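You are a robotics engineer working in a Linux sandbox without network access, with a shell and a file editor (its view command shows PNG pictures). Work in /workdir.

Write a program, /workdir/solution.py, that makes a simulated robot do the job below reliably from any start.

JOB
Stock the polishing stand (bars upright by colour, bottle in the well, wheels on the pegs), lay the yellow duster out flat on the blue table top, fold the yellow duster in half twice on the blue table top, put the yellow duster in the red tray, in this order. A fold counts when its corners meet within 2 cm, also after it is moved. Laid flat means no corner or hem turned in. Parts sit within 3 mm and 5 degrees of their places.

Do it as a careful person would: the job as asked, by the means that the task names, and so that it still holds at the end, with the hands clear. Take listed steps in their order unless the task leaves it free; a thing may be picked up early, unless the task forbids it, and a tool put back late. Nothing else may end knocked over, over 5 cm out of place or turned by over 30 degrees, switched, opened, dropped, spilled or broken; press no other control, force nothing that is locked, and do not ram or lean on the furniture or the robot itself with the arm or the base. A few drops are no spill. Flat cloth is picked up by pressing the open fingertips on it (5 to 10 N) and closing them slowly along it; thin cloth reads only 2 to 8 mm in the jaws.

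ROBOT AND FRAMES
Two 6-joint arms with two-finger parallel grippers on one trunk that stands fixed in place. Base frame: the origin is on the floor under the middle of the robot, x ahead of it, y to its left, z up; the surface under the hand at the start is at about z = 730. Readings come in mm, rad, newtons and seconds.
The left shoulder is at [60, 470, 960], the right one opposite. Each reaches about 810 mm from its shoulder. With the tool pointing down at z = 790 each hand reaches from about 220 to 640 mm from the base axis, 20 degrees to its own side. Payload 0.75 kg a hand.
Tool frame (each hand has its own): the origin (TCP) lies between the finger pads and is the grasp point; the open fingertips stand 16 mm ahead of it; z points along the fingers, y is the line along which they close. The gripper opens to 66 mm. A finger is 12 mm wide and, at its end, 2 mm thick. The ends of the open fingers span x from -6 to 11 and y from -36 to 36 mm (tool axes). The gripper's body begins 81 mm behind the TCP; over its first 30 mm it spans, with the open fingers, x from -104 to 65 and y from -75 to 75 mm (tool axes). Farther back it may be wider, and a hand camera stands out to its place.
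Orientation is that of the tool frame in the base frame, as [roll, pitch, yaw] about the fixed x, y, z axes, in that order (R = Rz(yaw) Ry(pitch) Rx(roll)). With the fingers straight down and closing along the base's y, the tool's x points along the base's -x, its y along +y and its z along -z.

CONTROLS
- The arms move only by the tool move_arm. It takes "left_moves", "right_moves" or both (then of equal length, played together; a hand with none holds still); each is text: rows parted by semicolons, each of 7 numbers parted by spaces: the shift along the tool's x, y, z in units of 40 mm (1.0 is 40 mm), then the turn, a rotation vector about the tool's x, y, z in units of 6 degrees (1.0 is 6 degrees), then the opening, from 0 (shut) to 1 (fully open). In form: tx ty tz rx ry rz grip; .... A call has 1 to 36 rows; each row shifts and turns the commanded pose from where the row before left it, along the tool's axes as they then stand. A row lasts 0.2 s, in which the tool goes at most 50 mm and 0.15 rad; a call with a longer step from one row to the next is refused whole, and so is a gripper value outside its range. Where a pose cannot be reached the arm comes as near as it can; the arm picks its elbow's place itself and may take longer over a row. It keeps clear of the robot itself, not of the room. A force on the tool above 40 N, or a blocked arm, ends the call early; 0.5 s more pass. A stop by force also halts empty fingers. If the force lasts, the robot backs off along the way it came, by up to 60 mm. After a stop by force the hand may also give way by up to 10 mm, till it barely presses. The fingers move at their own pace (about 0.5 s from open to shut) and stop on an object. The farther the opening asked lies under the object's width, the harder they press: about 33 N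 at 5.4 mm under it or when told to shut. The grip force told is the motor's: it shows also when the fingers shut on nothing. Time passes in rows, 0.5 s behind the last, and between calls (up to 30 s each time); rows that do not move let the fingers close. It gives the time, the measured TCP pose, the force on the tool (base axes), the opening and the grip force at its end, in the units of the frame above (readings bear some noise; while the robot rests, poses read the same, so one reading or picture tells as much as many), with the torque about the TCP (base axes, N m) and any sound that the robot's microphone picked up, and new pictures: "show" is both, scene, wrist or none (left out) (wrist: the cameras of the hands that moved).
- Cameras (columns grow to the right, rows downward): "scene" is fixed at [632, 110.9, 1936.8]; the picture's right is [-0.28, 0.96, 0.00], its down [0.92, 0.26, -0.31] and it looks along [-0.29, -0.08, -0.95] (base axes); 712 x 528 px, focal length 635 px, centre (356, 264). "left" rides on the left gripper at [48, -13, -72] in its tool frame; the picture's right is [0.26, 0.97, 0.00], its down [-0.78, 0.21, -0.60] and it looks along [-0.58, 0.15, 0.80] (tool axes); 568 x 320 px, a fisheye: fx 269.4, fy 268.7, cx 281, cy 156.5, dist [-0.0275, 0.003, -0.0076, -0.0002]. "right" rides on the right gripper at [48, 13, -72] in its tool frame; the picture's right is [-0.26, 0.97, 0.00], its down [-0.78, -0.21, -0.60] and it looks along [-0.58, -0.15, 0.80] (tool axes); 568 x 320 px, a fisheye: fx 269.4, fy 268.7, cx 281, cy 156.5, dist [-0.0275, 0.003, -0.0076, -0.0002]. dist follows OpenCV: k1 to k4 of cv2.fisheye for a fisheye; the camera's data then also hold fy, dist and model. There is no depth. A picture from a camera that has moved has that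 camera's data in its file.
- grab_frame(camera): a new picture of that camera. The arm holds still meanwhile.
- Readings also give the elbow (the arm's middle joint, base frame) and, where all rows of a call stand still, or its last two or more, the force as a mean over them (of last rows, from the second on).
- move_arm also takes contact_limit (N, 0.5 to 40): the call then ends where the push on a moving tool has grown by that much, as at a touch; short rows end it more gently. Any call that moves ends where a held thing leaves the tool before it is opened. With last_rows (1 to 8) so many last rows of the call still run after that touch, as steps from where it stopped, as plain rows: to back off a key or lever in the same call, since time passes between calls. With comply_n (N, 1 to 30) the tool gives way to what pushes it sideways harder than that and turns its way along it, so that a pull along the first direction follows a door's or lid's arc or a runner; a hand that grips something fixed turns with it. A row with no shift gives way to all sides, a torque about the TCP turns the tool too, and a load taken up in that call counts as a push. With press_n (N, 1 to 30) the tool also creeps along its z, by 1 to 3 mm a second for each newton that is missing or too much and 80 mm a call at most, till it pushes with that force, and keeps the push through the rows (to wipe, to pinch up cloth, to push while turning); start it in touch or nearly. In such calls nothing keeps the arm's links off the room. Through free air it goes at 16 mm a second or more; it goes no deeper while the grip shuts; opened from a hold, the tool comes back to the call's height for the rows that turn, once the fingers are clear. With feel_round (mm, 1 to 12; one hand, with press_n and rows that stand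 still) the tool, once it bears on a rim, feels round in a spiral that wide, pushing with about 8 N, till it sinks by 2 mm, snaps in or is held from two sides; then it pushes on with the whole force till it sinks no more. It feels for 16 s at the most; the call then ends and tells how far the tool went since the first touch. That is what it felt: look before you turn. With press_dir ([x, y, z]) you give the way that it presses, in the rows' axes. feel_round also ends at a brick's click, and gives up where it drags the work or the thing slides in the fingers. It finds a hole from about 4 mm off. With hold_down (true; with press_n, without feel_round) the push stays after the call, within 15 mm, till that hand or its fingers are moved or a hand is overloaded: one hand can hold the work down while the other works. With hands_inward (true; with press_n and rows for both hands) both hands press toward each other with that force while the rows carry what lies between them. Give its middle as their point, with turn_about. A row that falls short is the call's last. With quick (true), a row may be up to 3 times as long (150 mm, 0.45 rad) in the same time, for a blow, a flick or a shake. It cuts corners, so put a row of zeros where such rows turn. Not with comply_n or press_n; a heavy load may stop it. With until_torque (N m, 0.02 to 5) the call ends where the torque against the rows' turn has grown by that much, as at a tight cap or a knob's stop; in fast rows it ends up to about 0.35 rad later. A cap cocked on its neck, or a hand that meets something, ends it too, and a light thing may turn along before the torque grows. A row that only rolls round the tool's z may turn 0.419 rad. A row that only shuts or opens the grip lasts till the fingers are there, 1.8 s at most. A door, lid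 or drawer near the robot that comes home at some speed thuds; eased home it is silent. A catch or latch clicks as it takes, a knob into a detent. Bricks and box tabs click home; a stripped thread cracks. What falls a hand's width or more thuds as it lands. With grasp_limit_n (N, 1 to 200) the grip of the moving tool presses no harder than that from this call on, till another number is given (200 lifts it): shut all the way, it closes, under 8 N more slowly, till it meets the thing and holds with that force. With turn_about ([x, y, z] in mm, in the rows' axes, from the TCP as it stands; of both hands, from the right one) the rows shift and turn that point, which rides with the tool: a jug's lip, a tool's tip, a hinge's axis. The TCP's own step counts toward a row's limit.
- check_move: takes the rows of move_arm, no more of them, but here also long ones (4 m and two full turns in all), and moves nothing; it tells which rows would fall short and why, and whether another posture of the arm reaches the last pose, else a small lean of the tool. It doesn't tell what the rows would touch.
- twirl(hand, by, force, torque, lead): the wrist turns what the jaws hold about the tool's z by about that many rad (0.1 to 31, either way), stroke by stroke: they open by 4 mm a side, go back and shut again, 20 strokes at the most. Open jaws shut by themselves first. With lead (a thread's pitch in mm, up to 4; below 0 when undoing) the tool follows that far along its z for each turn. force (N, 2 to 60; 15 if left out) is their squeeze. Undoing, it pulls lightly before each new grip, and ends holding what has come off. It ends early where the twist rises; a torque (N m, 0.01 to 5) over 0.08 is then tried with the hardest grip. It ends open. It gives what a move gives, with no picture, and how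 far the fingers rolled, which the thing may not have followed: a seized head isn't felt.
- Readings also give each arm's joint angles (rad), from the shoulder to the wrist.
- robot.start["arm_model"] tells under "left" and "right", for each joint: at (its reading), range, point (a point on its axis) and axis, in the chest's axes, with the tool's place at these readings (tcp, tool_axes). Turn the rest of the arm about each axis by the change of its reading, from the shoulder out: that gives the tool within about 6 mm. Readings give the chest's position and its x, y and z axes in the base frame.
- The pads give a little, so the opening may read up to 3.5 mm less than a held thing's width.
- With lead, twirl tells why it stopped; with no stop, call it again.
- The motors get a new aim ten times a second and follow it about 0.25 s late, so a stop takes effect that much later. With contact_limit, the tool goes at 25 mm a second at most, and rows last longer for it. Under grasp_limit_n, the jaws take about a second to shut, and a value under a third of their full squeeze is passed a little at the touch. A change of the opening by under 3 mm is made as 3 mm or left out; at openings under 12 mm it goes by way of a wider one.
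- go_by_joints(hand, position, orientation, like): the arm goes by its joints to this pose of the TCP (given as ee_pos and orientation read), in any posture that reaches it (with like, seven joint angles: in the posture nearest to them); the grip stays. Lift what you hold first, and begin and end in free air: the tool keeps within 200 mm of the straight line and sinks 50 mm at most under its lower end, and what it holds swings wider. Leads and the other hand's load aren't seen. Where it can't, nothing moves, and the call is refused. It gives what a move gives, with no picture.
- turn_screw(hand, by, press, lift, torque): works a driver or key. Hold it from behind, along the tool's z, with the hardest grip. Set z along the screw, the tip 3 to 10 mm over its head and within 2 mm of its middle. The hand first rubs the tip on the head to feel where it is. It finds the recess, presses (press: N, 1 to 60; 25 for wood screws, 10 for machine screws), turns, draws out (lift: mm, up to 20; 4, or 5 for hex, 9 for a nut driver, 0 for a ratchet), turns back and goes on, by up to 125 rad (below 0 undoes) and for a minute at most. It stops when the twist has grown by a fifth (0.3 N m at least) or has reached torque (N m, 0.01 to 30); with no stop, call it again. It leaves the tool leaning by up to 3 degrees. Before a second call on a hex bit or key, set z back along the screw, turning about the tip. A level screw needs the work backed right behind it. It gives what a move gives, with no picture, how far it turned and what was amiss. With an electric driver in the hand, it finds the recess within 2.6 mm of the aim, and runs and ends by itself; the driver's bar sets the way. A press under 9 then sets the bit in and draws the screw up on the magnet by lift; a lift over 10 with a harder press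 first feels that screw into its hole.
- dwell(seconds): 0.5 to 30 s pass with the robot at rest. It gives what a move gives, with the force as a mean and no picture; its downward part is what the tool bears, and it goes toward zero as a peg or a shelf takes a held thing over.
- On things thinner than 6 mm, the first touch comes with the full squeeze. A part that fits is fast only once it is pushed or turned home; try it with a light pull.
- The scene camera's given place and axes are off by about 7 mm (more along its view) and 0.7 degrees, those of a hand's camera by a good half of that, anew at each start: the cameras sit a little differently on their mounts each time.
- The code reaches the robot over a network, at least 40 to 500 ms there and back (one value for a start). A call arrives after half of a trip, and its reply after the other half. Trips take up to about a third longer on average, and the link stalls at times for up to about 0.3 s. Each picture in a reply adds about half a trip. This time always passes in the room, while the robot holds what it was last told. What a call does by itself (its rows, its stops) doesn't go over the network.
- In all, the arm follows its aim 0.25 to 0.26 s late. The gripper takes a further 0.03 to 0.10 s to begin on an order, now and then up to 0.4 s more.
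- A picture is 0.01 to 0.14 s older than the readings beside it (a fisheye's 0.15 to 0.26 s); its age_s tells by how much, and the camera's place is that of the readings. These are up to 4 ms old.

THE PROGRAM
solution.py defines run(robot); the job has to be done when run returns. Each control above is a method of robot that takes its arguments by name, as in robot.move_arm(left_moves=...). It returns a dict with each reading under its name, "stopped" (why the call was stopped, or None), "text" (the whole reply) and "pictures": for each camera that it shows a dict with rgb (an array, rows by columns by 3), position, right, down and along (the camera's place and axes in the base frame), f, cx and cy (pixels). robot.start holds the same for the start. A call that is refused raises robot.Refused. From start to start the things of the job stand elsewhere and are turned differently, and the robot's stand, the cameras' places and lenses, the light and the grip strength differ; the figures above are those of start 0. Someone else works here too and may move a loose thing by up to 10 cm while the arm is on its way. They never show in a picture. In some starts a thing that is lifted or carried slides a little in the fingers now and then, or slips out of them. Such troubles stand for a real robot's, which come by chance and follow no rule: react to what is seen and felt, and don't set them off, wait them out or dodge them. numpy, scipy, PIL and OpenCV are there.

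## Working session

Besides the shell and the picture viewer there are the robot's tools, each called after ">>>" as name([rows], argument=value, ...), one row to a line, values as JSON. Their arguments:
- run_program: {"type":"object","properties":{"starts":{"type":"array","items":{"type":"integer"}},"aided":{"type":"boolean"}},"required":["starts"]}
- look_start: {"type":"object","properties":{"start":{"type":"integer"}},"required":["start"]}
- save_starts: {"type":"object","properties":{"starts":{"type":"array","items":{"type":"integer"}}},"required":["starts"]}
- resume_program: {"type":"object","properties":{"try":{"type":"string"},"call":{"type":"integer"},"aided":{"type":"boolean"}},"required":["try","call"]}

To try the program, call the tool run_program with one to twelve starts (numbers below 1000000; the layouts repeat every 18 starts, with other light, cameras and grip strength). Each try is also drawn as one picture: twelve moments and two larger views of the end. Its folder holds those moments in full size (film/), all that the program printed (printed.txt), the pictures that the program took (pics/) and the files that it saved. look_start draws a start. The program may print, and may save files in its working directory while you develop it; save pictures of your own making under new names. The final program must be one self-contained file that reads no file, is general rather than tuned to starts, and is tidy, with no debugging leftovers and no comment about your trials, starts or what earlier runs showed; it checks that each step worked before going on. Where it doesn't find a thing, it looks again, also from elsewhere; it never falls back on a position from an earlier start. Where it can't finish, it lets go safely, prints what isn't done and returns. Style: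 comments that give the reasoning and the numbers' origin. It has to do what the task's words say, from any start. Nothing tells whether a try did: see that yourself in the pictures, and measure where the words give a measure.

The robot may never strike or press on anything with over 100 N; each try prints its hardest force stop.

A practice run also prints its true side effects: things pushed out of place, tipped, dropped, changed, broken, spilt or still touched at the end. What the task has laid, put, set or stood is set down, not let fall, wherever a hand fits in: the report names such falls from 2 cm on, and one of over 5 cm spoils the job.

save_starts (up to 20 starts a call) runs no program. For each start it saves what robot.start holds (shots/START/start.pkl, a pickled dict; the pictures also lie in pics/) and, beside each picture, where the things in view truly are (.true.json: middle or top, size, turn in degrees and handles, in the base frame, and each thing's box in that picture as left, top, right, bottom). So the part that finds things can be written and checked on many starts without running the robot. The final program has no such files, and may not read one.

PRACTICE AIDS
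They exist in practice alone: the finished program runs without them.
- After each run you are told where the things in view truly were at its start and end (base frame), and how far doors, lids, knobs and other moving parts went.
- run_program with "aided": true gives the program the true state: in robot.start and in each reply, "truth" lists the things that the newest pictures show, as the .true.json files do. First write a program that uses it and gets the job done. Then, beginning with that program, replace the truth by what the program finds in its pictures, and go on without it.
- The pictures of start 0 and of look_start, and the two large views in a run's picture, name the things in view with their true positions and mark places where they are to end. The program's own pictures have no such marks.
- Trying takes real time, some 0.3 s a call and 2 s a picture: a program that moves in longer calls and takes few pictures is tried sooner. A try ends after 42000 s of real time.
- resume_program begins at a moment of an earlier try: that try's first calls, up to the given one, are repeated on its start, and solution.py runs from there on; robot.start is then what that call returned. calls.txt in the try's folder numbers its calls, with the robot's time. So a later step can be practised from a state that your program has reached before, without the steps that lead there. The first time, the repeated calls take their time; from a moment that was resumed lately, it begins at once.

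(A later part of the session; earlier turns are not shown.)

```bash
cd /workdir; sed -i 's/paths\[arm\] = \[tips_at(spot, bearing(arm, spot), lean) for spot in spots\]/paths[arm] = [tips_at(spot, bearing(arm, spot), lean, roll=-60 * DEG) for spot in spots]/; s/np.array(\[405.0, min(137.0/np.array([412.0, min(137.0/; s/side \* (105 + 3 \* part)/side * (98 + 3 * part)/' src/80_fold.py; ./b.sh main_k5; cd dev; python3 t82.py | cut -d'|' -f2,3;  python3 t82.py v | grep -E 'gaps|swivel '
```

```text
 sw l(0.16 16 58) r(0.19 16 67) | f2 l(0.39 13 79) r(0.11 13 25) 
 sw l(0.20 43 67) r(0.12 24 40) | f2 l(0.26 13 79) r(0.09 13 25) 
 sw l(0.14 46 67) r(0.12 24 40) | f2 l(0.26 13 79) r(0.08 13 25) 
 sw l(0.16 34 58) r(0.19 40 67) | f2 l(0.39 13 79) r(0.11 13 25) 
 sw l(0.21 43 67) r(0.09 34 58) | f2 l(0.31 13 79) r(0.09 13 25) 
 sw l(0.09 38 67) r(0.09 20 29) | f2 l(0.26 13 79) r(0.09 13 25) 
 sw l(0.20 43 67) r(0.10 34 58) | f2 l(0.31 13 79) r(0.05 13 25) 
   swivel 10.00 0.19 16.90
   swivel 16.00 0.16 16.29
   gaps -13.26 84.69
   swivel 28.00 0.12 24.45
   swivel 10.00 0.20 43.99
   gaps 13.22 112.78
   swivel 28.00 0.12 24.83
   swivel 10.00 0.14 46.35
   gaps 13.22 112.79
   swivel 10.00 0.19 40.57
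   swivel 16.00 0.16 34.10
   gaps -13.16 84.68
   swivel 16.00 0.09 34.86
   swivel 10.00 0.21 43.49
   gaps 1.72 97.13
   swivel 34.00 0.09 20.56
   swivel 10.00 0.09 38.75
   gaps 19.14 117.35
   swivel 16.00 0.10 34.85
   swivel 10.00 0.20 43.47
   gaps 1.86 97.13
```

```bash
cd /workdir; sed -i 's/for arm, side in ((self.right, -1), (self.left, 1)):/for arm, side, roll in ((self.right, -1, -65 * DEG), (self.left, 1, 120 * DEG)):/; s/lean, roll=-60 \* DEG)/lean, roll=roll)/; s/side \* (98 + 3 \* part)/side * (102 + 3 * part)/; s/np.arange(10, 41, 6) \* DEG:/np.arange(16 - 6 * side, 41, 6) * DEG:/' src/80_fold.py; ./b.sh main_k5; cd dev; python3 t82.py | cut -d'|' -f2 | paste -s;  python3 t82.py v | grep -E 'gaps' | paste -s; cd ..;  echo "f2(w,c,spy=True)" > dev/queue.txt
```

```text
 sw l(0.16 1 63) r(0.09 7 51) 	 sw l(0.19 52 75) r(0.12 23 42) 	 sw l(0.13 52 75) r(0.12 24 42) 	 sw l(0.16 38 63) r(0.09 26 51) 	 sw l(0.21 52 75) r(0.17 28 51) 	   JUMP left 0.85	 sw l(-1.13 -1 0) r(0.11 19 30) 	 sw l(0.20 52 75) r(0.18 28 51) 
   gaps 18.22 108.03	   gaps 27.08 119.28	   gaps 27.08 119.29	   gaps 18.19 108.03	   gaps 21.40 114.25	   gaps 0.93 78.91	   gaps 21.48 114.34
```

```bash
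cd /workdir; python3 - <<'EOF'
s=open('src/80_fold.py').read()
i=s.index('            for lean in np.arange(16 - 6'); j=s.index('            note("swivel", lean')
s=s[:i]+'''            paths[arm] = max(([tips_at(spot, bearing(arm, spot), lean * DEG, roll=roll) for spot in spots]
                              for lean in range(14 - 7 * side, 41, 5)), key=lambda path: min(0.08, *map(arm.room, path)))
'''+s[j:]
s=s.replace('note("swivel", lean / DEG,','note("swivel",').replace("np.mean(self.lane) + 20)]), {}","np.mean(self.lane) + 40)]), {}")
open('src/80_fold.py','w').write(s)
EOF
./b.sh main_k5; cd dev; python3 t82.py | cut -d'|' -f2 | paste -s
```

```text
 sw l(0.08 -7 76) r(0.13 7 52) 	 sw l(0.24 54 76) r(0.10 25 45) 	 sw l(0.21 59 76) r(0.10 25 45) 	 sw l(0.08 49 76) r(0.12 27 52) 	 sw l(0.21 58 76) r(0.08 29 52) 	 sw l(0.16 51 76) r(0.08 21 37) 	 sw l(0.21 59 76) r(0.09 29 52) 
```

>>> resume_program(try="129_start64", call=272, aided=true)

```text
start 64: the program ran to its end; ended at 790 s after 53 calls; force stops 0; side effects: none; picture: runs/139_start64/film.png
truly, at the start (base frame, mm): compound bar middle [349.0, -170.0, 766.0], turned 67.0 degrees; compound bar middle [390.0, -274.0, 766.0], turned -53.0 degrees; compound bar middle [391.0, -39.0, 766.0], turned -106.0 degrees; felt wheel middle [259.0, -108.0, 739.0], turned 2.0 degrees; felt wheel middle [256.0, -188.0, 739.0], turned 94.0 degrees; felt wheel middle [317.0, -275.0, 739.0], turned 72.0 degrees; polish bottle middle [299.0, -360.0, 770.0], turned -42.0 degrees; yellow duster middle [465.0, 96.0, 748.0], its own corners [[476.0, 79.0, 731.0], [472.0, -24.0, 731.0], [410.0, 76.0, 790.0], [486.0, 240.0, 731.0]], 27% lying open; blue table top top [442.0, 80.0, 730.0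], turned 90.0 degrees; red tray top [400.0, 375.0, 734.0], turned 90.0 degrees
truly, at the end (base frame, mm): compound bar middle [512.0, -142.0, 774.0], turned 90.0 degrees; compound bar middle [512.0, -202.0, 774.0], turned 90.0 degrees; compound bar middle [512.0, -263.0, 774.0], turned -90.0 degrees; felt wheel middle [450.0, -314.0, 747.0], turned 150.0 degrees; felt wheel middle [450.0, -230.0, 747.0], turned 105.0 degrees; felt wheel middle [450.0, -146.0, 747.0], turned 43.0 degrees; polish bottle middle [511.0, -329.0, 778.0], turned -23.0 degrees; yellow duster middle [394.0, 390.0, 738.0], its own corners [[326.0, 318.0, 735.0], [324.0, 317.0, 737.0], [323.0, 317.0, 740.0], [323.0, 330.0, 735.0]], 25% lying open; blue table top top [442.0, 80.0, 730.0], turned 90.0 degrees; red tray top [400.0, 375.0, 734.0], turned 90.0 degrees; brown spares box left lid wing middle [282.0, -685.0, 731.0], turned to 0.0 degrees (shut 90.0, open 0.0); brown spares box lid flap middle [378.0, -587.0, 731.0], turned to 0.0 degrees (shut 90.0, open 0.0); brown spares box lid middle [378.0, -688.0, 731.0], turned to 0.0 degrees (shut 90.0, open 0.0); white tray middle [142.0, 682.0, 740.0], turned 0.0 degrees; brown spares box left back ear middle [272.0, -795.0, 731.0], turned to 0.0 degrees (shut 90.0, open 0.0); brown spares box back wall middle [378.0, -795.0, 731.0], turned to -0.0 degrees (shut 90.0, open 0.0)
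truly, parts that move: brown spares box left lid wing turns from 90 (shut) to 0 (open) degrees: 0 at the start, 0 to 0 on the way, 0 at the end; brown spares box lid flap turns from 90 (shut) to 0 (open) degrees: 0 at the start, 0 to 0 on the way, 0 at the end; brown spares box lid turns from 90 (shut) to 0 (open) degrees: 0 at the start, 0 to 0 on the way, 0 at the end; brown spares box left back ear turns from 90 (shut) to 0 (open) degrees: 0 at the start, 0 to 0 on the way, 0 at the end; brown spares box back wall turns from 90 (shut) to 0 (open) degrees: -0 at the start, -0 to -0 on the way, -0 at the end
```

```bash
cd /workdir; dev/o.sh 1; python3 dev/tv.py 4 1.1 170,170 139_start64:all
```

```text
04:57
runs/139_start64
[272 JOB f2(w,c,spy=True)
[273 swivel 0.10 34.58
[277 swivel 0.20 55.68
[281 gaps 25.03 115.69
[282 swivelled [(array([520.4,123.3,  3.7]),array([-8.8, 7.7, 9.1])),(array([316.8,125.6,  0.8]),array([ -4. ,-11.3,  7.7]))]
[288 = turned [[-150,-66,1],[147,-62,1],[150,-66,2],[-146,-65,3]] top 14 GAP [(5,5),(5,4)] [298. 148.] short 3 fill 0.996 3 None
[297 pinched both 6.00 4.20
[297 apart 122.29 115.77
[298 held [[288,44,1],[547,70,1],[549,68,2],[292,46,3]] top 23.00
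[300 hung [[482,52,6],[488,55,8],[502,48,10],[481,53,13]] top 156.00
[302 down [[446,59,1],[450,56,2],[453,56,4],[429,55,1]] top 31.00
[307 = f2 [[69,-64,1],[73,-68,2],[75,-69,4],[51,-70,1]] top 25 GAP [24 24] [151. 149.] short 4 fill 0.999 -3 None
[307 SLIDE -90.00 [362.8 118.5] [400.6 124.2] 0.00
[315 = placed [[-68,-65,1],[-71,-69,2],[-72,-70,4],[-74,-47,1]] top 27 GAP [23 23] [149. 148.] short 4 fill 0.997 0 None
[315 scoop 0.51 0.46 1.15
[320 held 4.80
[325 = tray [[-70,-72,5],[-72,-73,7],[-73,-73,10],[-73,-60,5]] top 23 GAP [14 13] [151. 151.] short 4 fill 0.999 0 None
```

View /workdir/v/a.png

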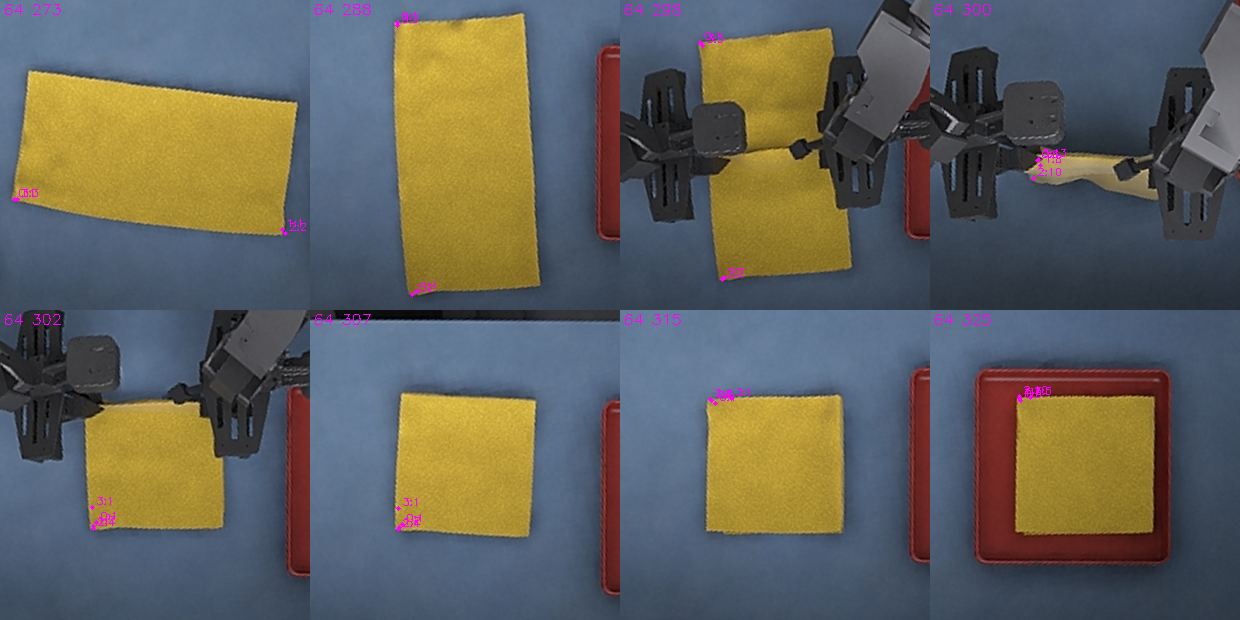

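```bash
cd /workdir
cat > dev/t83.py <<'EOF'
from dry import *
s=pickle.load(open('/workdir/shots/0/start.pkl','rb')); print(s['arm_model']['left']['range'],s['arm_model']['right']['range'])
w=restore('/workdir/runs/135_start64/ck281.pkl'); a,b=w.right,w.left; print(b.hand,b.upper,b.fore)
np.set_printoptions(precision=2)
for (x,y) in ((340,137),(380,137),(340,70)):
 for p in (20,30,40):
  for la,lb in ((34,6),(26,14),(18,22)):
    R=tips_at(at((x,y-61),10),np.pi/2,la*DEG,-p*DEG); L=tips_at(at((x,y+61),10),np.pi/2,-lb*DEG,-p*DEG); cols=w.obstacles()
    print(x,y,'p',p,la,lb,'L q3,q4,q5',b.solve(L)[3:],'R room %.2f'%a.room(R),'low',[int(q(HAND_SHAPE[:32])[:,2].min()-730) for q in (L,R)],'cl',[int(cols.clearance(q(HAND_BODY))) for q in (L,R)])
EOF
cd dev; python3 t83.py
```

```text
[[-3.05433, 3.05433], [-1.81514, 1.22173], [0.0, 0.0], [0.03491, 3.10669], [-3.05433, 3.05433], [-1.8326, 2.19911], [-3.05433, 3.05433]] [[-3.05433, 3.05433], [-1.81514, 1.22173], [0.0, 0.0], [0.03491, 3.10669], [-3.05433, 3.05433], [-1.8326, 2.19911], [-3.05433, 3.05433]]
199.72743927663018 305.8499959130292 300.01563292601935
340 137 p 20 34 6 L q3,q4,q5 [0.84 0.26 3.07] R room -0.07 low [71, 22] cl [40, 40]
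340 137 p 20 26 14 L q3,q4,q5 [1.47 0.07 2.5 ] R room 0.16 low [59, 35] cl [38, 41]
340 137 p 20 18 22 L q3,q4,q5 [-2.71  0.17  0.47] R room 0.25 low [42, 47] cl [20, 44]
340 137 p 30 34 6 L q3,q4,q5 [1.61 0.35 2.24] R room -0.05 low [53, 15] cl [19, 22]
340 137 p 30 26 14 L q3,q4,q5 [2.3  0.3  1.63] R room 0.13 low [47, 26] cl [17, 25]
340 137 p 30 18 22 L q3,q4,q5 [2.94 0.39 1.08] R room 0.25 low [32, 38] cl [14, 30]
340 137 p 40 34 6 L q3,q4,q5 [1.91 0.56 1.87] R room -0.02 low [33, 7] cl [6, 10]
340 137 p 40 26 14 L q3,q4,q5 [2.35 0.57 1.51] R room 0.22 low [28, 18] cl [3, 14]
340 137 p 40 18 22 L q3,q4,q5 [2.76 0.66 1.22] R room 0.23 low [21, 26] cl [1, 19]
380 137 p 20 34 6 L q3,q4,q5 [ 0.65  0.28 -2.94] R room 0.00 low [71, 22] cl [42, 80]
380 137 p 20 26 14 L q3,q4,q5 [ 0.48  0.08 -2.72] R room 0.20 low [59, 35] cl [25, 81]
380 137 p 20 18 22 L q3,q4,q5 [-2.16  0.13 -0.01] R room 0.19 low [42, 47] cl [6, 84]
380 137 p 30 34 6 L q3,q4,q5 [1.54 0.31 2.42] R room -0.09 low [53, 15] cl [30, 62]
380 137 p 30 26 14 L q3,q4,q5 [2.31 0.24 1.72] R room 0.12 low [47, 26] cl [13, 65]
380 137 p 30 18 22 L q3,q4,q5 [3.09 0.31 1.02] R room 0.21 low [32, 38] cl [0, 70]
380 137 p 40 34 6 L q3,q4,q5 [1.95 0.51 1.95] R room -0.01 low [33, 7] cl [20, 50]
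380 137 p 40 26 14 L q3,q4,q5 [2.43 0.5  1.56] R room 0.18 low [28, 18] cl [6, 54]
380 137 p 40 18 22 L q3,q4,q5 [2.87 0.58 1.23] R room 0.20 low [21, 26] cl [-2, 50]
340 70 p 20 34 6 L q3,q4,q5 [ 0.63  0.39 -3.1 ] R room -0.15 low [71, 22] cl [40, 40]
340 70 p 20 26 14 L q3,q4,q5 [0.75 0.18 3.1 ] R room -0.02 low [59, 35] cl [39, 41]
340 70 p 20 18 22 L q3,q4,q5 [3.04 0.04 0.86] R room 0.20 low [42, 47] cl [20, 44]
340 70 p 30 34 6 L q3,q4,q5 [1.21 0.42 2.57] R room -0.60 low [53, 15] cl [19, 22]
340 70 p 30 26 14 L q3,q4,q5 [1.73 0.29 2.1 ] R room 0.02 low [47, 26] cl [17, 25]
340 70 p 30 18 22 L q3,q4,q5 [2.54 0.29 1.36] R room 0.19 low [32, 38] cl [14, 30]
340 70 p 40 34 6 L q3,q4,q5 [1.58 0.57 2.16] R room -0.47 low [33, 7] cl [6, 10]
340 70 p 40 26 14 L q3,q4,q5 [2.   0.51 1.79] R room 0.10 low [28, 18] cl [3, 14]
340 70 p 40 18 22 L q3,q4,q5 [2.47 0.54 1.4 ] R room 0.30 low [21, 26] cl [1, 19]
```

```bash
cd /workdir; python3 - <<'EOF'
s=open('src/80_fold.py').read()
s=s.replace("(0.2 * hang, 0.32 * hang), (3, 22), (0, 10)]",'(0.2 * hang, 0.34 * hang), (3, max(22, K["low"])), (0, K["low"])]')
s=s.replace("comb=22, combz=11,","comb=30, combz=12, low=24, off=0,")
s=s.replace("+ side * (25 - inset) * across\n",'+ side * (25 - inset) * across + K["off"] * ahead\n')
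s=s.replace("np.array([13.0, 30.0, 48.0])","np.array([13.0, 35.0, 56.0])").replace("SPINE_X = PLATFORM_X + 135","SPINE_X = PLATFORM_X + 140")
open('src/80_fold.py','w').write(s)
EOF
./b.sh main_k5; echo "f2(w,c,spy=True)" > dev/queue.txt
```

```text
(no output)
```

>>> resume_program(try="129_start64", call=272, aided=true)

```text
start 64: the program ran to its end; ended at 791 s after 53 calls; force stops 0; side effects: none; picture: runs/140_start64/film.png
truly, at the start (base frame, mm): compound bar middle [349.0, -170.0, 766.0], turned 67.0 degrees; compound bar middle [390.0, -274.0, 766.0], turned -53.0 degrees; compound bar middle [391.0, -39.0, 766.0], turned -106.0 degrees; felt wheel middle [259.0, -108.0, 739.0], turned 2.0 degrees; felt wheel middle [256.0, -188.0, 739.0], turned 94.0 degrees; felt wheel middle [317.0, -275.0, 739.0], turned 72.0 degrees; polish bottle middle [299.0, -360.0, 770.0], turned -42.0 degrees; yellow duster middle [465.0, 96.0, 748.0], its own corners [[476.0, 79.0, 731.0], [472.0, -24.0, 731.0], [410.0, 76.0, 790.0], [486.0, 240.0, 731.0]], 27% lying open; blue table top top [442.0, 80.0, 730.0], turned 90.0 degrees; red tray top [400.0, 375.0, 734.0], turned 90.0 degrees
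truly, at the end (base frame, mm): compound bar middle [512.0, -142.0, 774.0], turned 90.0 degrees; compound bar middle [512.0, -202.0, 774.0], turned 90.0 degrees; compound bar middle [512.0, -263.0, 774.0], turned -90.0 degrees; felt wheel middle [450.0, -314.0, 747.0], turned 150.0 degrees; felt wheel middle [450.0, -230.0, 747.0], turned 105.0 degrees; felt wheel middle [450.0, -146.0, 747.0], turned 43.0 degrees; polish bottle middle [511.0, -329.0, 778.0], turned -23.0 degrees; yellow duster middle [393.0, 384.0, 738.0], its own corners [[324.0, 312.0, 735.0], [322.0, 313.0, 736.0], [321.0, 316.0, 739.0], [322.0, 320.0, 735.0]], 26% lying open; blue table top top [442.0, 80.0, 730.0], turned 90.0 degrees; red tray top [400.0, 375.0, 734.0], turned 90.0 degrees; brown spares box left lid wing middle [282.0, -685.0, 731.0], turned to 0.0 degrees (shut 90.0, open 0.0); brown spares box lid flap middle [378.0, -587.0, 731.0], turned to 0.0 degrees (shut 90.0, open 0.0); brown spares box lid middle [378.0, -688.0, 731.0], turned to 0.0 degrees (shut 90.0, open 0.0); white tray middle [142.0, 682.0, 740.0], turned 0.0 degrees; brown spares box left back ear middle [272.0, -795.0, 731.0], turned to 0.0 degrees (shut 90.0, open 0.0); brown spares box back wall middle [378.0, -795.0, 731.0], turned to -0.0 degrees (shut 90.0, open 0.0)
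truly, parts that move: brown spares box left lid wing turns from 90 (shut) to 0 (open) degrees: 0 at the start, 0 to 0 on the way, 0 at the end; brown spares box lid flap turns from 90 (shut) to 0 (open) degrees: 0 at the start, 0 to 0 on the way, 0 at the end; brown spares box lid turns from 90 (shut) to 0 (open) degrees: 0 at the start, 0 to 0 on the way, 0 at the end; brown spares box left back ear turns from 90 (shut) to 0 (open) degrees: 0 at the start, 0 to 0 on the way, 0 at the end; brown spares box back wall turns from 90 (shut) to 0 (open) degrees: -0 at the start, -0 to -0 on the way, -0 at the end
```

```bash
cd /workdir; dev/o.sh 1 | tail -n +7
```

```text
[282 swivelled [(array([521.5,123.4,  3.8]),array([-8.7, 7. , 9. ])),(array([316.2,124.6,  1. ]),array([ -4.4,-11.5,  9.6]))]
[288 = turned [[-149,-66,1],[147,-63,1],[150,-67,2],[-145,-65,3]] top 13 GAP [(5,5),(5,4)] [298. 147.] short 3 fill 0.997 3 None
[297 pinched both 3.90 4.80
[297 apart 122.37 114.34
[298 held [[288,45,1],[549,69,1],[550,66,2],[291,47,3]] top 22.00
[300 hung [[488,50,8],[493,53,13],[512,45,14],[488,49,16]] top 159.00
[302 down [[447,59,1],[452,57,2],[454,55,3],[431,54,2]] top 46.00
[307 = f2 [[73,-66,1],[76,-68,2],[75,-69,5],[57,-70,3]] top 19 GAP [19 19] [152. 149.] short 6 fill 0.998 -2 None
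[307 SLIDE -91.30 [373.7 128.6] [400.6 124.2] 0.00
[315 = placed [[-69,-69,1],[-71,-72,2],[-72,-70,4],[-74,-54,2]] top 19 GAP [18 18] [148. 150.] short 6 fill 0.997 -1 None
[315 scoop 0.50 0.46 -0.41
[320 held 6.30
[325 = tray [[-71,-73,5],[-73,-72,6],[-74,-69,9],[-73,-65,5]] top 23 GAP [8 8] [150. 151.] short 6 fill 0.998 -1 None
```

```bash
cd /workdir; python3 - <<'EOF'
s=open('src/80_fold.py').read()
i=s.index('    def place('); j=s.index('    def swivel(')
s=s[:i]+s[j:]
i=s.index('    def into_tray('); j=s.index('        self.scoop(cloth)\n        arm, way')
s=s[:i]+'''    def face_tray(self, cloth):
        """Turn the packet till its second fold faces the tray."""
        self.slide(cloth, -93 * DEG - angle_of(cloth.frame()[1]), np.array([min(self.tray.p[0], 420), self.lane[0] + 105]), 3 * LAYER)

    def even_out(self, cloth):
        """Draw the packet along the table by that fold. This pulls the slack out of its lowest layer."""
        self.scoop(cloth)
        arm, heading = self.left, angle_of(cloth.frame()[1]) / DEG
        start = tips(arm)[:2]
        way = np.array([start[0], self.lane[1] - 70 - SCOOP]) - start
        self.bear({arm: gliding(arm, [(at(start + part * way, height), heading, -8, 42)
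                                      for part, height in ((0.1, 40), (0.35, K["eh"]), (0.6, 0.75 * K["eh"]), (0.9, 25), (1, 12))], 12)})
        self.slip_off(arm)

    def slip_off(self, arm):
        """Let go of a scooped fold: the lower finger stays while the jaws open, and is then drawn out from under it."""
        upper, widths = upper_finger(arm.pose), np.array([13.0, 24.0])
        self.play({arm: [arm.pose.moved(upper * width / 2) for width in widths]}, {arm: widths})
        self.go(arm, arm.pose.moved((0, 30, 8)), arm.pose.moved((0, 44, 40)), speed=12)
        self.go(arm, hovering(arm.pose, FLIGHT), speed=20)

    def into_tray(self, cloth):
        """Draw the packet over the rim into the tray. Hung up, its layers would shift on each other."""
'''+s[j:]
s=s.replace("        self.turned = False\n","").replace("    turned = False\n","").replace("low=24, off=0,","low=24, off=0, eh=75,")
s=s.replace('''                 (self.into_tray,''','''                 (self.face_tray, 3 * LAYER, lambda cloth: cloth.folded(HALF)),
                 (self.even_out, 3 * LAYER, lambda cloth: cloth.folded(HALF)),
                 (self.into_tray,''')
open('src/80_fold.py','w').write(s)
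s=open('dev/folds.py').read()
s=s.replace("if tray: w.into_tray(c)","if tray: w.face_tray(c); c = rel(w, 'faced'); w.even_out(c); c = rel(w, 'evened'); w.into_tray(c)")
open('dev/folds.py','w').write(s)
EOF
./b.sh main_k5; echo "f2(w,c,spy=True,span=58,low=30,off=2)" > dev/queue.txt
```

```text
(no output)
```

>>> resume_program(try="129_start64", call=272, aided=true)

```text
start 64: the program ran to its end; ended at 816 s after 66 calls; force stops 0; side effects: none; picture: runs/141_start64/film.png
truly, at the start (base frame, mm): compound bar middle [349.0, -170.0, 766.0], turned 67.0 degrees; compound bar middle [390.0, -274.0, 766.0], turned -53.0 degrees; compound bar middle [391.0, -39.0, 766.0], turned -106.0 degrees; felt wheel middle [259.0, -108.0, 739.0], turned 2.0 degrees; felt wheel middle [256.0, -188.0, 739.0], turned 94.0 degrees; felt wheel middle [317.0, -275.0, 739.0], turned 72.0 degrees; polish bottle middle [299.0, -360.0, 770.0], turned -42.0 degrees; yellow duster middle [465.0, 96.0, 748.0], its own corners [[476.0, 79.0, 731.0], [472.0, -24.0, 731.0], [410.0, 76.0, 790.0], [486.0, 240.0, 731.0]], 27% lying open; blue table top top [442.0, 80.0, 730.0], turned 90.0 degrees; red tray top [400.0, 375.0, 734.0], turned 90.0 degrees
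truly, at the end (base frame, mm): compound bar middle [512.0, -142.0, 774.0], turned 90.0 degrees; compound bar middle [512.0, -202.0, 774.0], turned 90.0 degrees; compound bar middle [512.0, -263.0, 774.0], turned -90.0 degrees; felt wheel middle [450.0, -314.0, 747.0], turned 150.0 degrees; felt wheel middle [450.0, -230.0, 747.0], turned 105.0 degrees; felt wheel middle [450.0, -146.0, 747.0], turned 43.0 degrees; polish bottle middle [511.0, -329.0, 778.0], turned -23.0 degrees; yellow duster middle [398.0, 382.0, 740.0], its own corners [[374.0, 274.0, 753.0], [370.0, 297.0, 745.0], [326.0, 330.0, 739.0], [306.0, 326.0, 746.0]], 32% lying open; blue table top top [442.0, 80.0, 730.0], turned 90.0 degrees; red tray top [400.0, 375.0, 734.0], turned 90.0 degrees; brown spares box left lid wing middle [282.0, -685.0, 731.0], turned to 0.0 degrees (shut 90.0, open 0.0); brown spares box lid flap middle [378.0, -587.0, 731.0], turned to 0.0 degrees (shut 90.0, open 0.0); brown spares box lid middle [378.0, -688.0, 731.0], turned to 0.0 degrees (shut 90.0, open 0.0); white tray middle [142.0, 682.0, 740.0], turned 0.0 degrees; brown spares box left back ear middle [272.0, -795.0, 731.0], turned to 0.0 degrees (shut 90.0, open 0.0); brown spares box back wall middle [378.0, -795.0, 731.0], turned to -0.0 degrees (shut 90.0, open 0.0)
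truly, parts that move: brown spares box left lid wing turns from 90 (shut) to 0 (open) degrees: 0 at the start, 0 to 0 on the way, 0 at the end; brown spares box lid flap turns from 90 (shut) to 0 (open) degrees: 0 at the start, 0 to 0 on the way, 0 at the end; brown spares box lid turns from 90 (shut) to 0 (open) degrees: 0 at the start, 0 to 0 on the way, 0 at the end; brown spares box left back ear turns from 90 (shut) to 0 (open) degrees: 0 at the start, 0 to 0 on the way, 0 at the end; brown spares box back wall turns from 90 (shut) to 0 (open) degrees: -0 at the start, -0 to -0 on the way, -0 at the end; brown spares box right lid wing turns from 90 (shut) to 0 (open) degrees: 0 at the start, 0 to 0 on the way, 0 at the end
```

```bash
cd /workdir; dev/o.sh 1 | tail -n +8; cat dev/main_g.py; cat dev/fq.sh
```

```text
[288 = turned [[-149,-66,1],[148,-62,1],[150,-66,2],[-145,-66,3]] top 14 GAP [(5,5),(5,4)] [298. 147.] short 3 fill 0.996 3 None
[297 pinched both 9.00 10.20
[297 apart 122.54 112.94
[298 held [[296,48,1],[543,70,1],[545,67,2],[300,50,3]] top 26.00
[300 hung [[427,107,1],[515,111,1],[516,66,8],[489,47,18]] top 153.00
[302 down [[404,113,1],[477,118,1],[455,72,1],[426,48,12]] top 54.00
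[307 = f2 [[30,-12,1],[100,-6,1],[79,-49,3],[52,-76,12]] top 26 GAP [86 85] [154. 162.] short 40 fill 1.030 -1 None
[307 SLIDE -92.43 [378.3 130.1] [400.6   1.6] 0.00
[315 = faced [[-9,-25,1],[-2,-95,1],[-46,-76,2],[-75,-48,12]] top 26 GAP [87 87] [155. 155.] short 51 fill 1.048 -3 None
[315 scoop 0.38 0.33 67.35
[322 held 6.90
[328 = evened [[-17,-38,1],[-15,-95,13],[-61,-65,5],[-82,-60,12]] top 27 GAP [75 75] [169. 154.] short 40 fill 0.951 -4 None
[328 scoop 0.47 0.43 1.15
[333 held 2.70
[338 = tray [[-25,-97,23],[-27,-74,15],[-67,-36,9],[-87,-38,16]] top 35 GAP [86 86] [162. 186.] short 71 fill 0.906 6 None
import resource
PEEK = True
LIMIT = 72 * 60
_next = Spreader.next_move
def _limited(self, cloth, done):
    if time.time() - _STATE['w0'] > LIMIT: raise Failed('time')
    return _next(self, cloth, done)
Spreader.next_move = _limited
def run(robot):
    path = resumed(robot)
    w = restore(Folder, robot, path) if path else Folder(Spy(robot))
    try:
        if not path:
            w.calibrate(); w.find_tray(w.look()); note('STOCKED', see_to_stand(w)); checkpoint(w)
        note('bed', w.bed, 'RSS', resource.getrusage(0).ru_maxrss // 1024)
        w.moves_left = 200
        while time.time() - _STATE['w0'] < LIMIT - 15 * 60:
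            note('DUSTER', see_to_duster(w))
        note('STAND', see_to_stand(w), 'RSS', resource.getrusage(0).ru_maxrss // 1024)
    except Exception:
        note(traceback.format_exc())
#!/bin/sh
# compact fold log of a run
cd /workdir; for d in runs/$1_start*; do echo "## ${d#*start}"; grep -E '\] (= |LOST (fold|into)|FLAT|Trace|SURVEY|held [0-9.]+( \[|$))' $d/out.txt | sed -E 's/ [0-9]+s [0-9]+w\]//; s/^\[//; s/, /,/g; s/fold_across/F1/; s/fold_along/F2/; s/into_tray/TR/; s/unpatted/un/; s/ fill 0?/ /; s/short /s/; s/(held [0-9.]+).*/\1/; s/\. +/ /g;s/\.\]/]/' | grep -v SURVEY | awk '/FLAT|held/{printf "%s ", $0; next}{print}'; done
```

```bash
cd /workdir; python3 - <<'EOF'
s=open('dev/debug.py').read()
i=s.index('    if ok is not None and PEEK')
s=s[:i]+'''    if ok and PEEK and tag == 'even_out':
        a = w.right; corner = m - size[0] / 2 * ahead - size[1] / 2 * left_of(ahead); ns = []; cols = w.obstacles()
        for back, z in ((45, 14), (5, 26)):
            way = rot_z(55 * DEG)[:2, 0]; pose = tips_at(at(corner - back * way, z), 55 * DEG, 36 * DEG)
            if a.room(pose) > 0.02 and cols.clearance(pose(hand_points(66))) > 8:
                w.fly(a, pose.raised(40), opening=66); w.go(a, pose); ns.append(w.look(a).number); w.go(a, pose.raised(100))
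        note('SURVEY', tag, ns); w.park()
PEEK = False
'''
open('dev/debug.py','w').write(s)
s=open('dev/main_g.py').read()
s=s.replace('def run(robot):','''_stow = Folder.fold_and_stow
def _random(self, cloth):
    rng = np.random.default_rng()
    K.update(span=int(rng.choice([44, 50])), off=int(rng.choice([0, 2])), low=26, tension=int(rng.choice([-3, 2])), spy=True)
    note('PARAMS', K['span'], K['off'], K['tension'])
    return _stow(self, cloth)
Folder.fold_and_stow = _random
def run(robot):''').replace('72 * 60','62 * 60').replace('LIMIT - 15 * 60','LIMIT - 12 * 60')
open('dev/main_g.py','w').write(s)
s=open('src/80_fold.py').read()
s=s.replace("goal, paths = np.array([412.0,","goal, paths = np.array([min(412.0, self.farthest - 178),").replace("side * (102 + 3 * part)","side * (99 - 3 * side + 3 * part)")
open('src/80_fold.py','w').write(s)
EOF
./b.sh main_g; cd dev; sed -i 's/^        def place.*/        w.face_tray(put(strip,(SPINE_X+50,mid[1]),0,(1,.5))); g=w.log[-2][w.left][-1](PINCH)[:2]; stats("pl"); w.even_out(put(strip,g,0,(1,.5))); stats("ev")/; s/^        w.place=place.*/        w.into_tray(put(strip,(g[0],w.lane[1]-143),0,(1,.5))); stats("tray")/' t82.py; python3 t82.py;  python3 t82.py v | grep gaps | paste -s
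```

```text
[387.  33.] f1 l(0.45 16 77) r(0.16 15 72) | sw l(0.14 6 76) r(0.13 5 52) | f2 l(0.35 6 79) r(0.11 6 25) | pl l(0.08 36 80) | ev l(0.28 0 22) | tray l(0.30 0 24)
[437. 129.] f1 l(0.39 43 77) r(0.05 22 77) | sw l(0.25 59 76) r(0.10 27 45) | f2 l(0.25 6 79) r(0.07 6 25) | pl l(0.26 66 80) | ev l(0.40 2 22) | tray l(0.46 2 24)
[489. 177.] f1 l(0.34 44 77) r(0.06 36 52) | sw l(0.23 59 76) r(0.10 27 45) | f2 l(0.25 6 79) r(0.07 6 25) | pl l(0.31 60 80) | ev l(0.41 7 22) | tray l(0.46 5 24)
[441.  32.] f1 l(0.44 43 76) r(0.13 26 76) | sw l(0.10 54 76) r(0.13 29 52) | f2 l(0.35 6 79) r(0.11 6 25) | pl l(0.05 48 62) | ev l(0.27 1 22) | tray l(0.41 1 24)
[444.  81.] f1 l(0.46 44 77) r(0.15 28 76) | sw l(0.23 59 76) r(0.08 31 52) | f2 l(0.27 6 79) r(0.10 6 25) | pl l(0.09 67 80) | ev l(0.34 1 22) | tray l(0.44 2 24)
[493. 228.] f1 l(0.30 43 77) r(0.06 16 21) | sw l(0.17 53 76) r(0.11 19 25) | f2 l(0.25 6 79) r(0.07 6 25) | pl l(0.41 62 80) | ev l(0.45 7 22) | tray l(0.41 5 24)
[486.  80.] f1 l(0.46 44 77) r(0.17 59 77) | sw l(0.23 59 76) r(0.09 31 52) | f2 l(0.27 6 79) r(0.07 6 25) | pl l(0.02 72 80) | ev l(0.30 5 22) | tray l(0.43 5 24)
   gaps 19.86 113.71	   gaps 21.52 119.47	   gaps 21.52 119.48	   gaps 20.88 113.27	   gaps 18.83 111.74	   gaps 38.56 124.97	   gaps 18.89 111.79
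```

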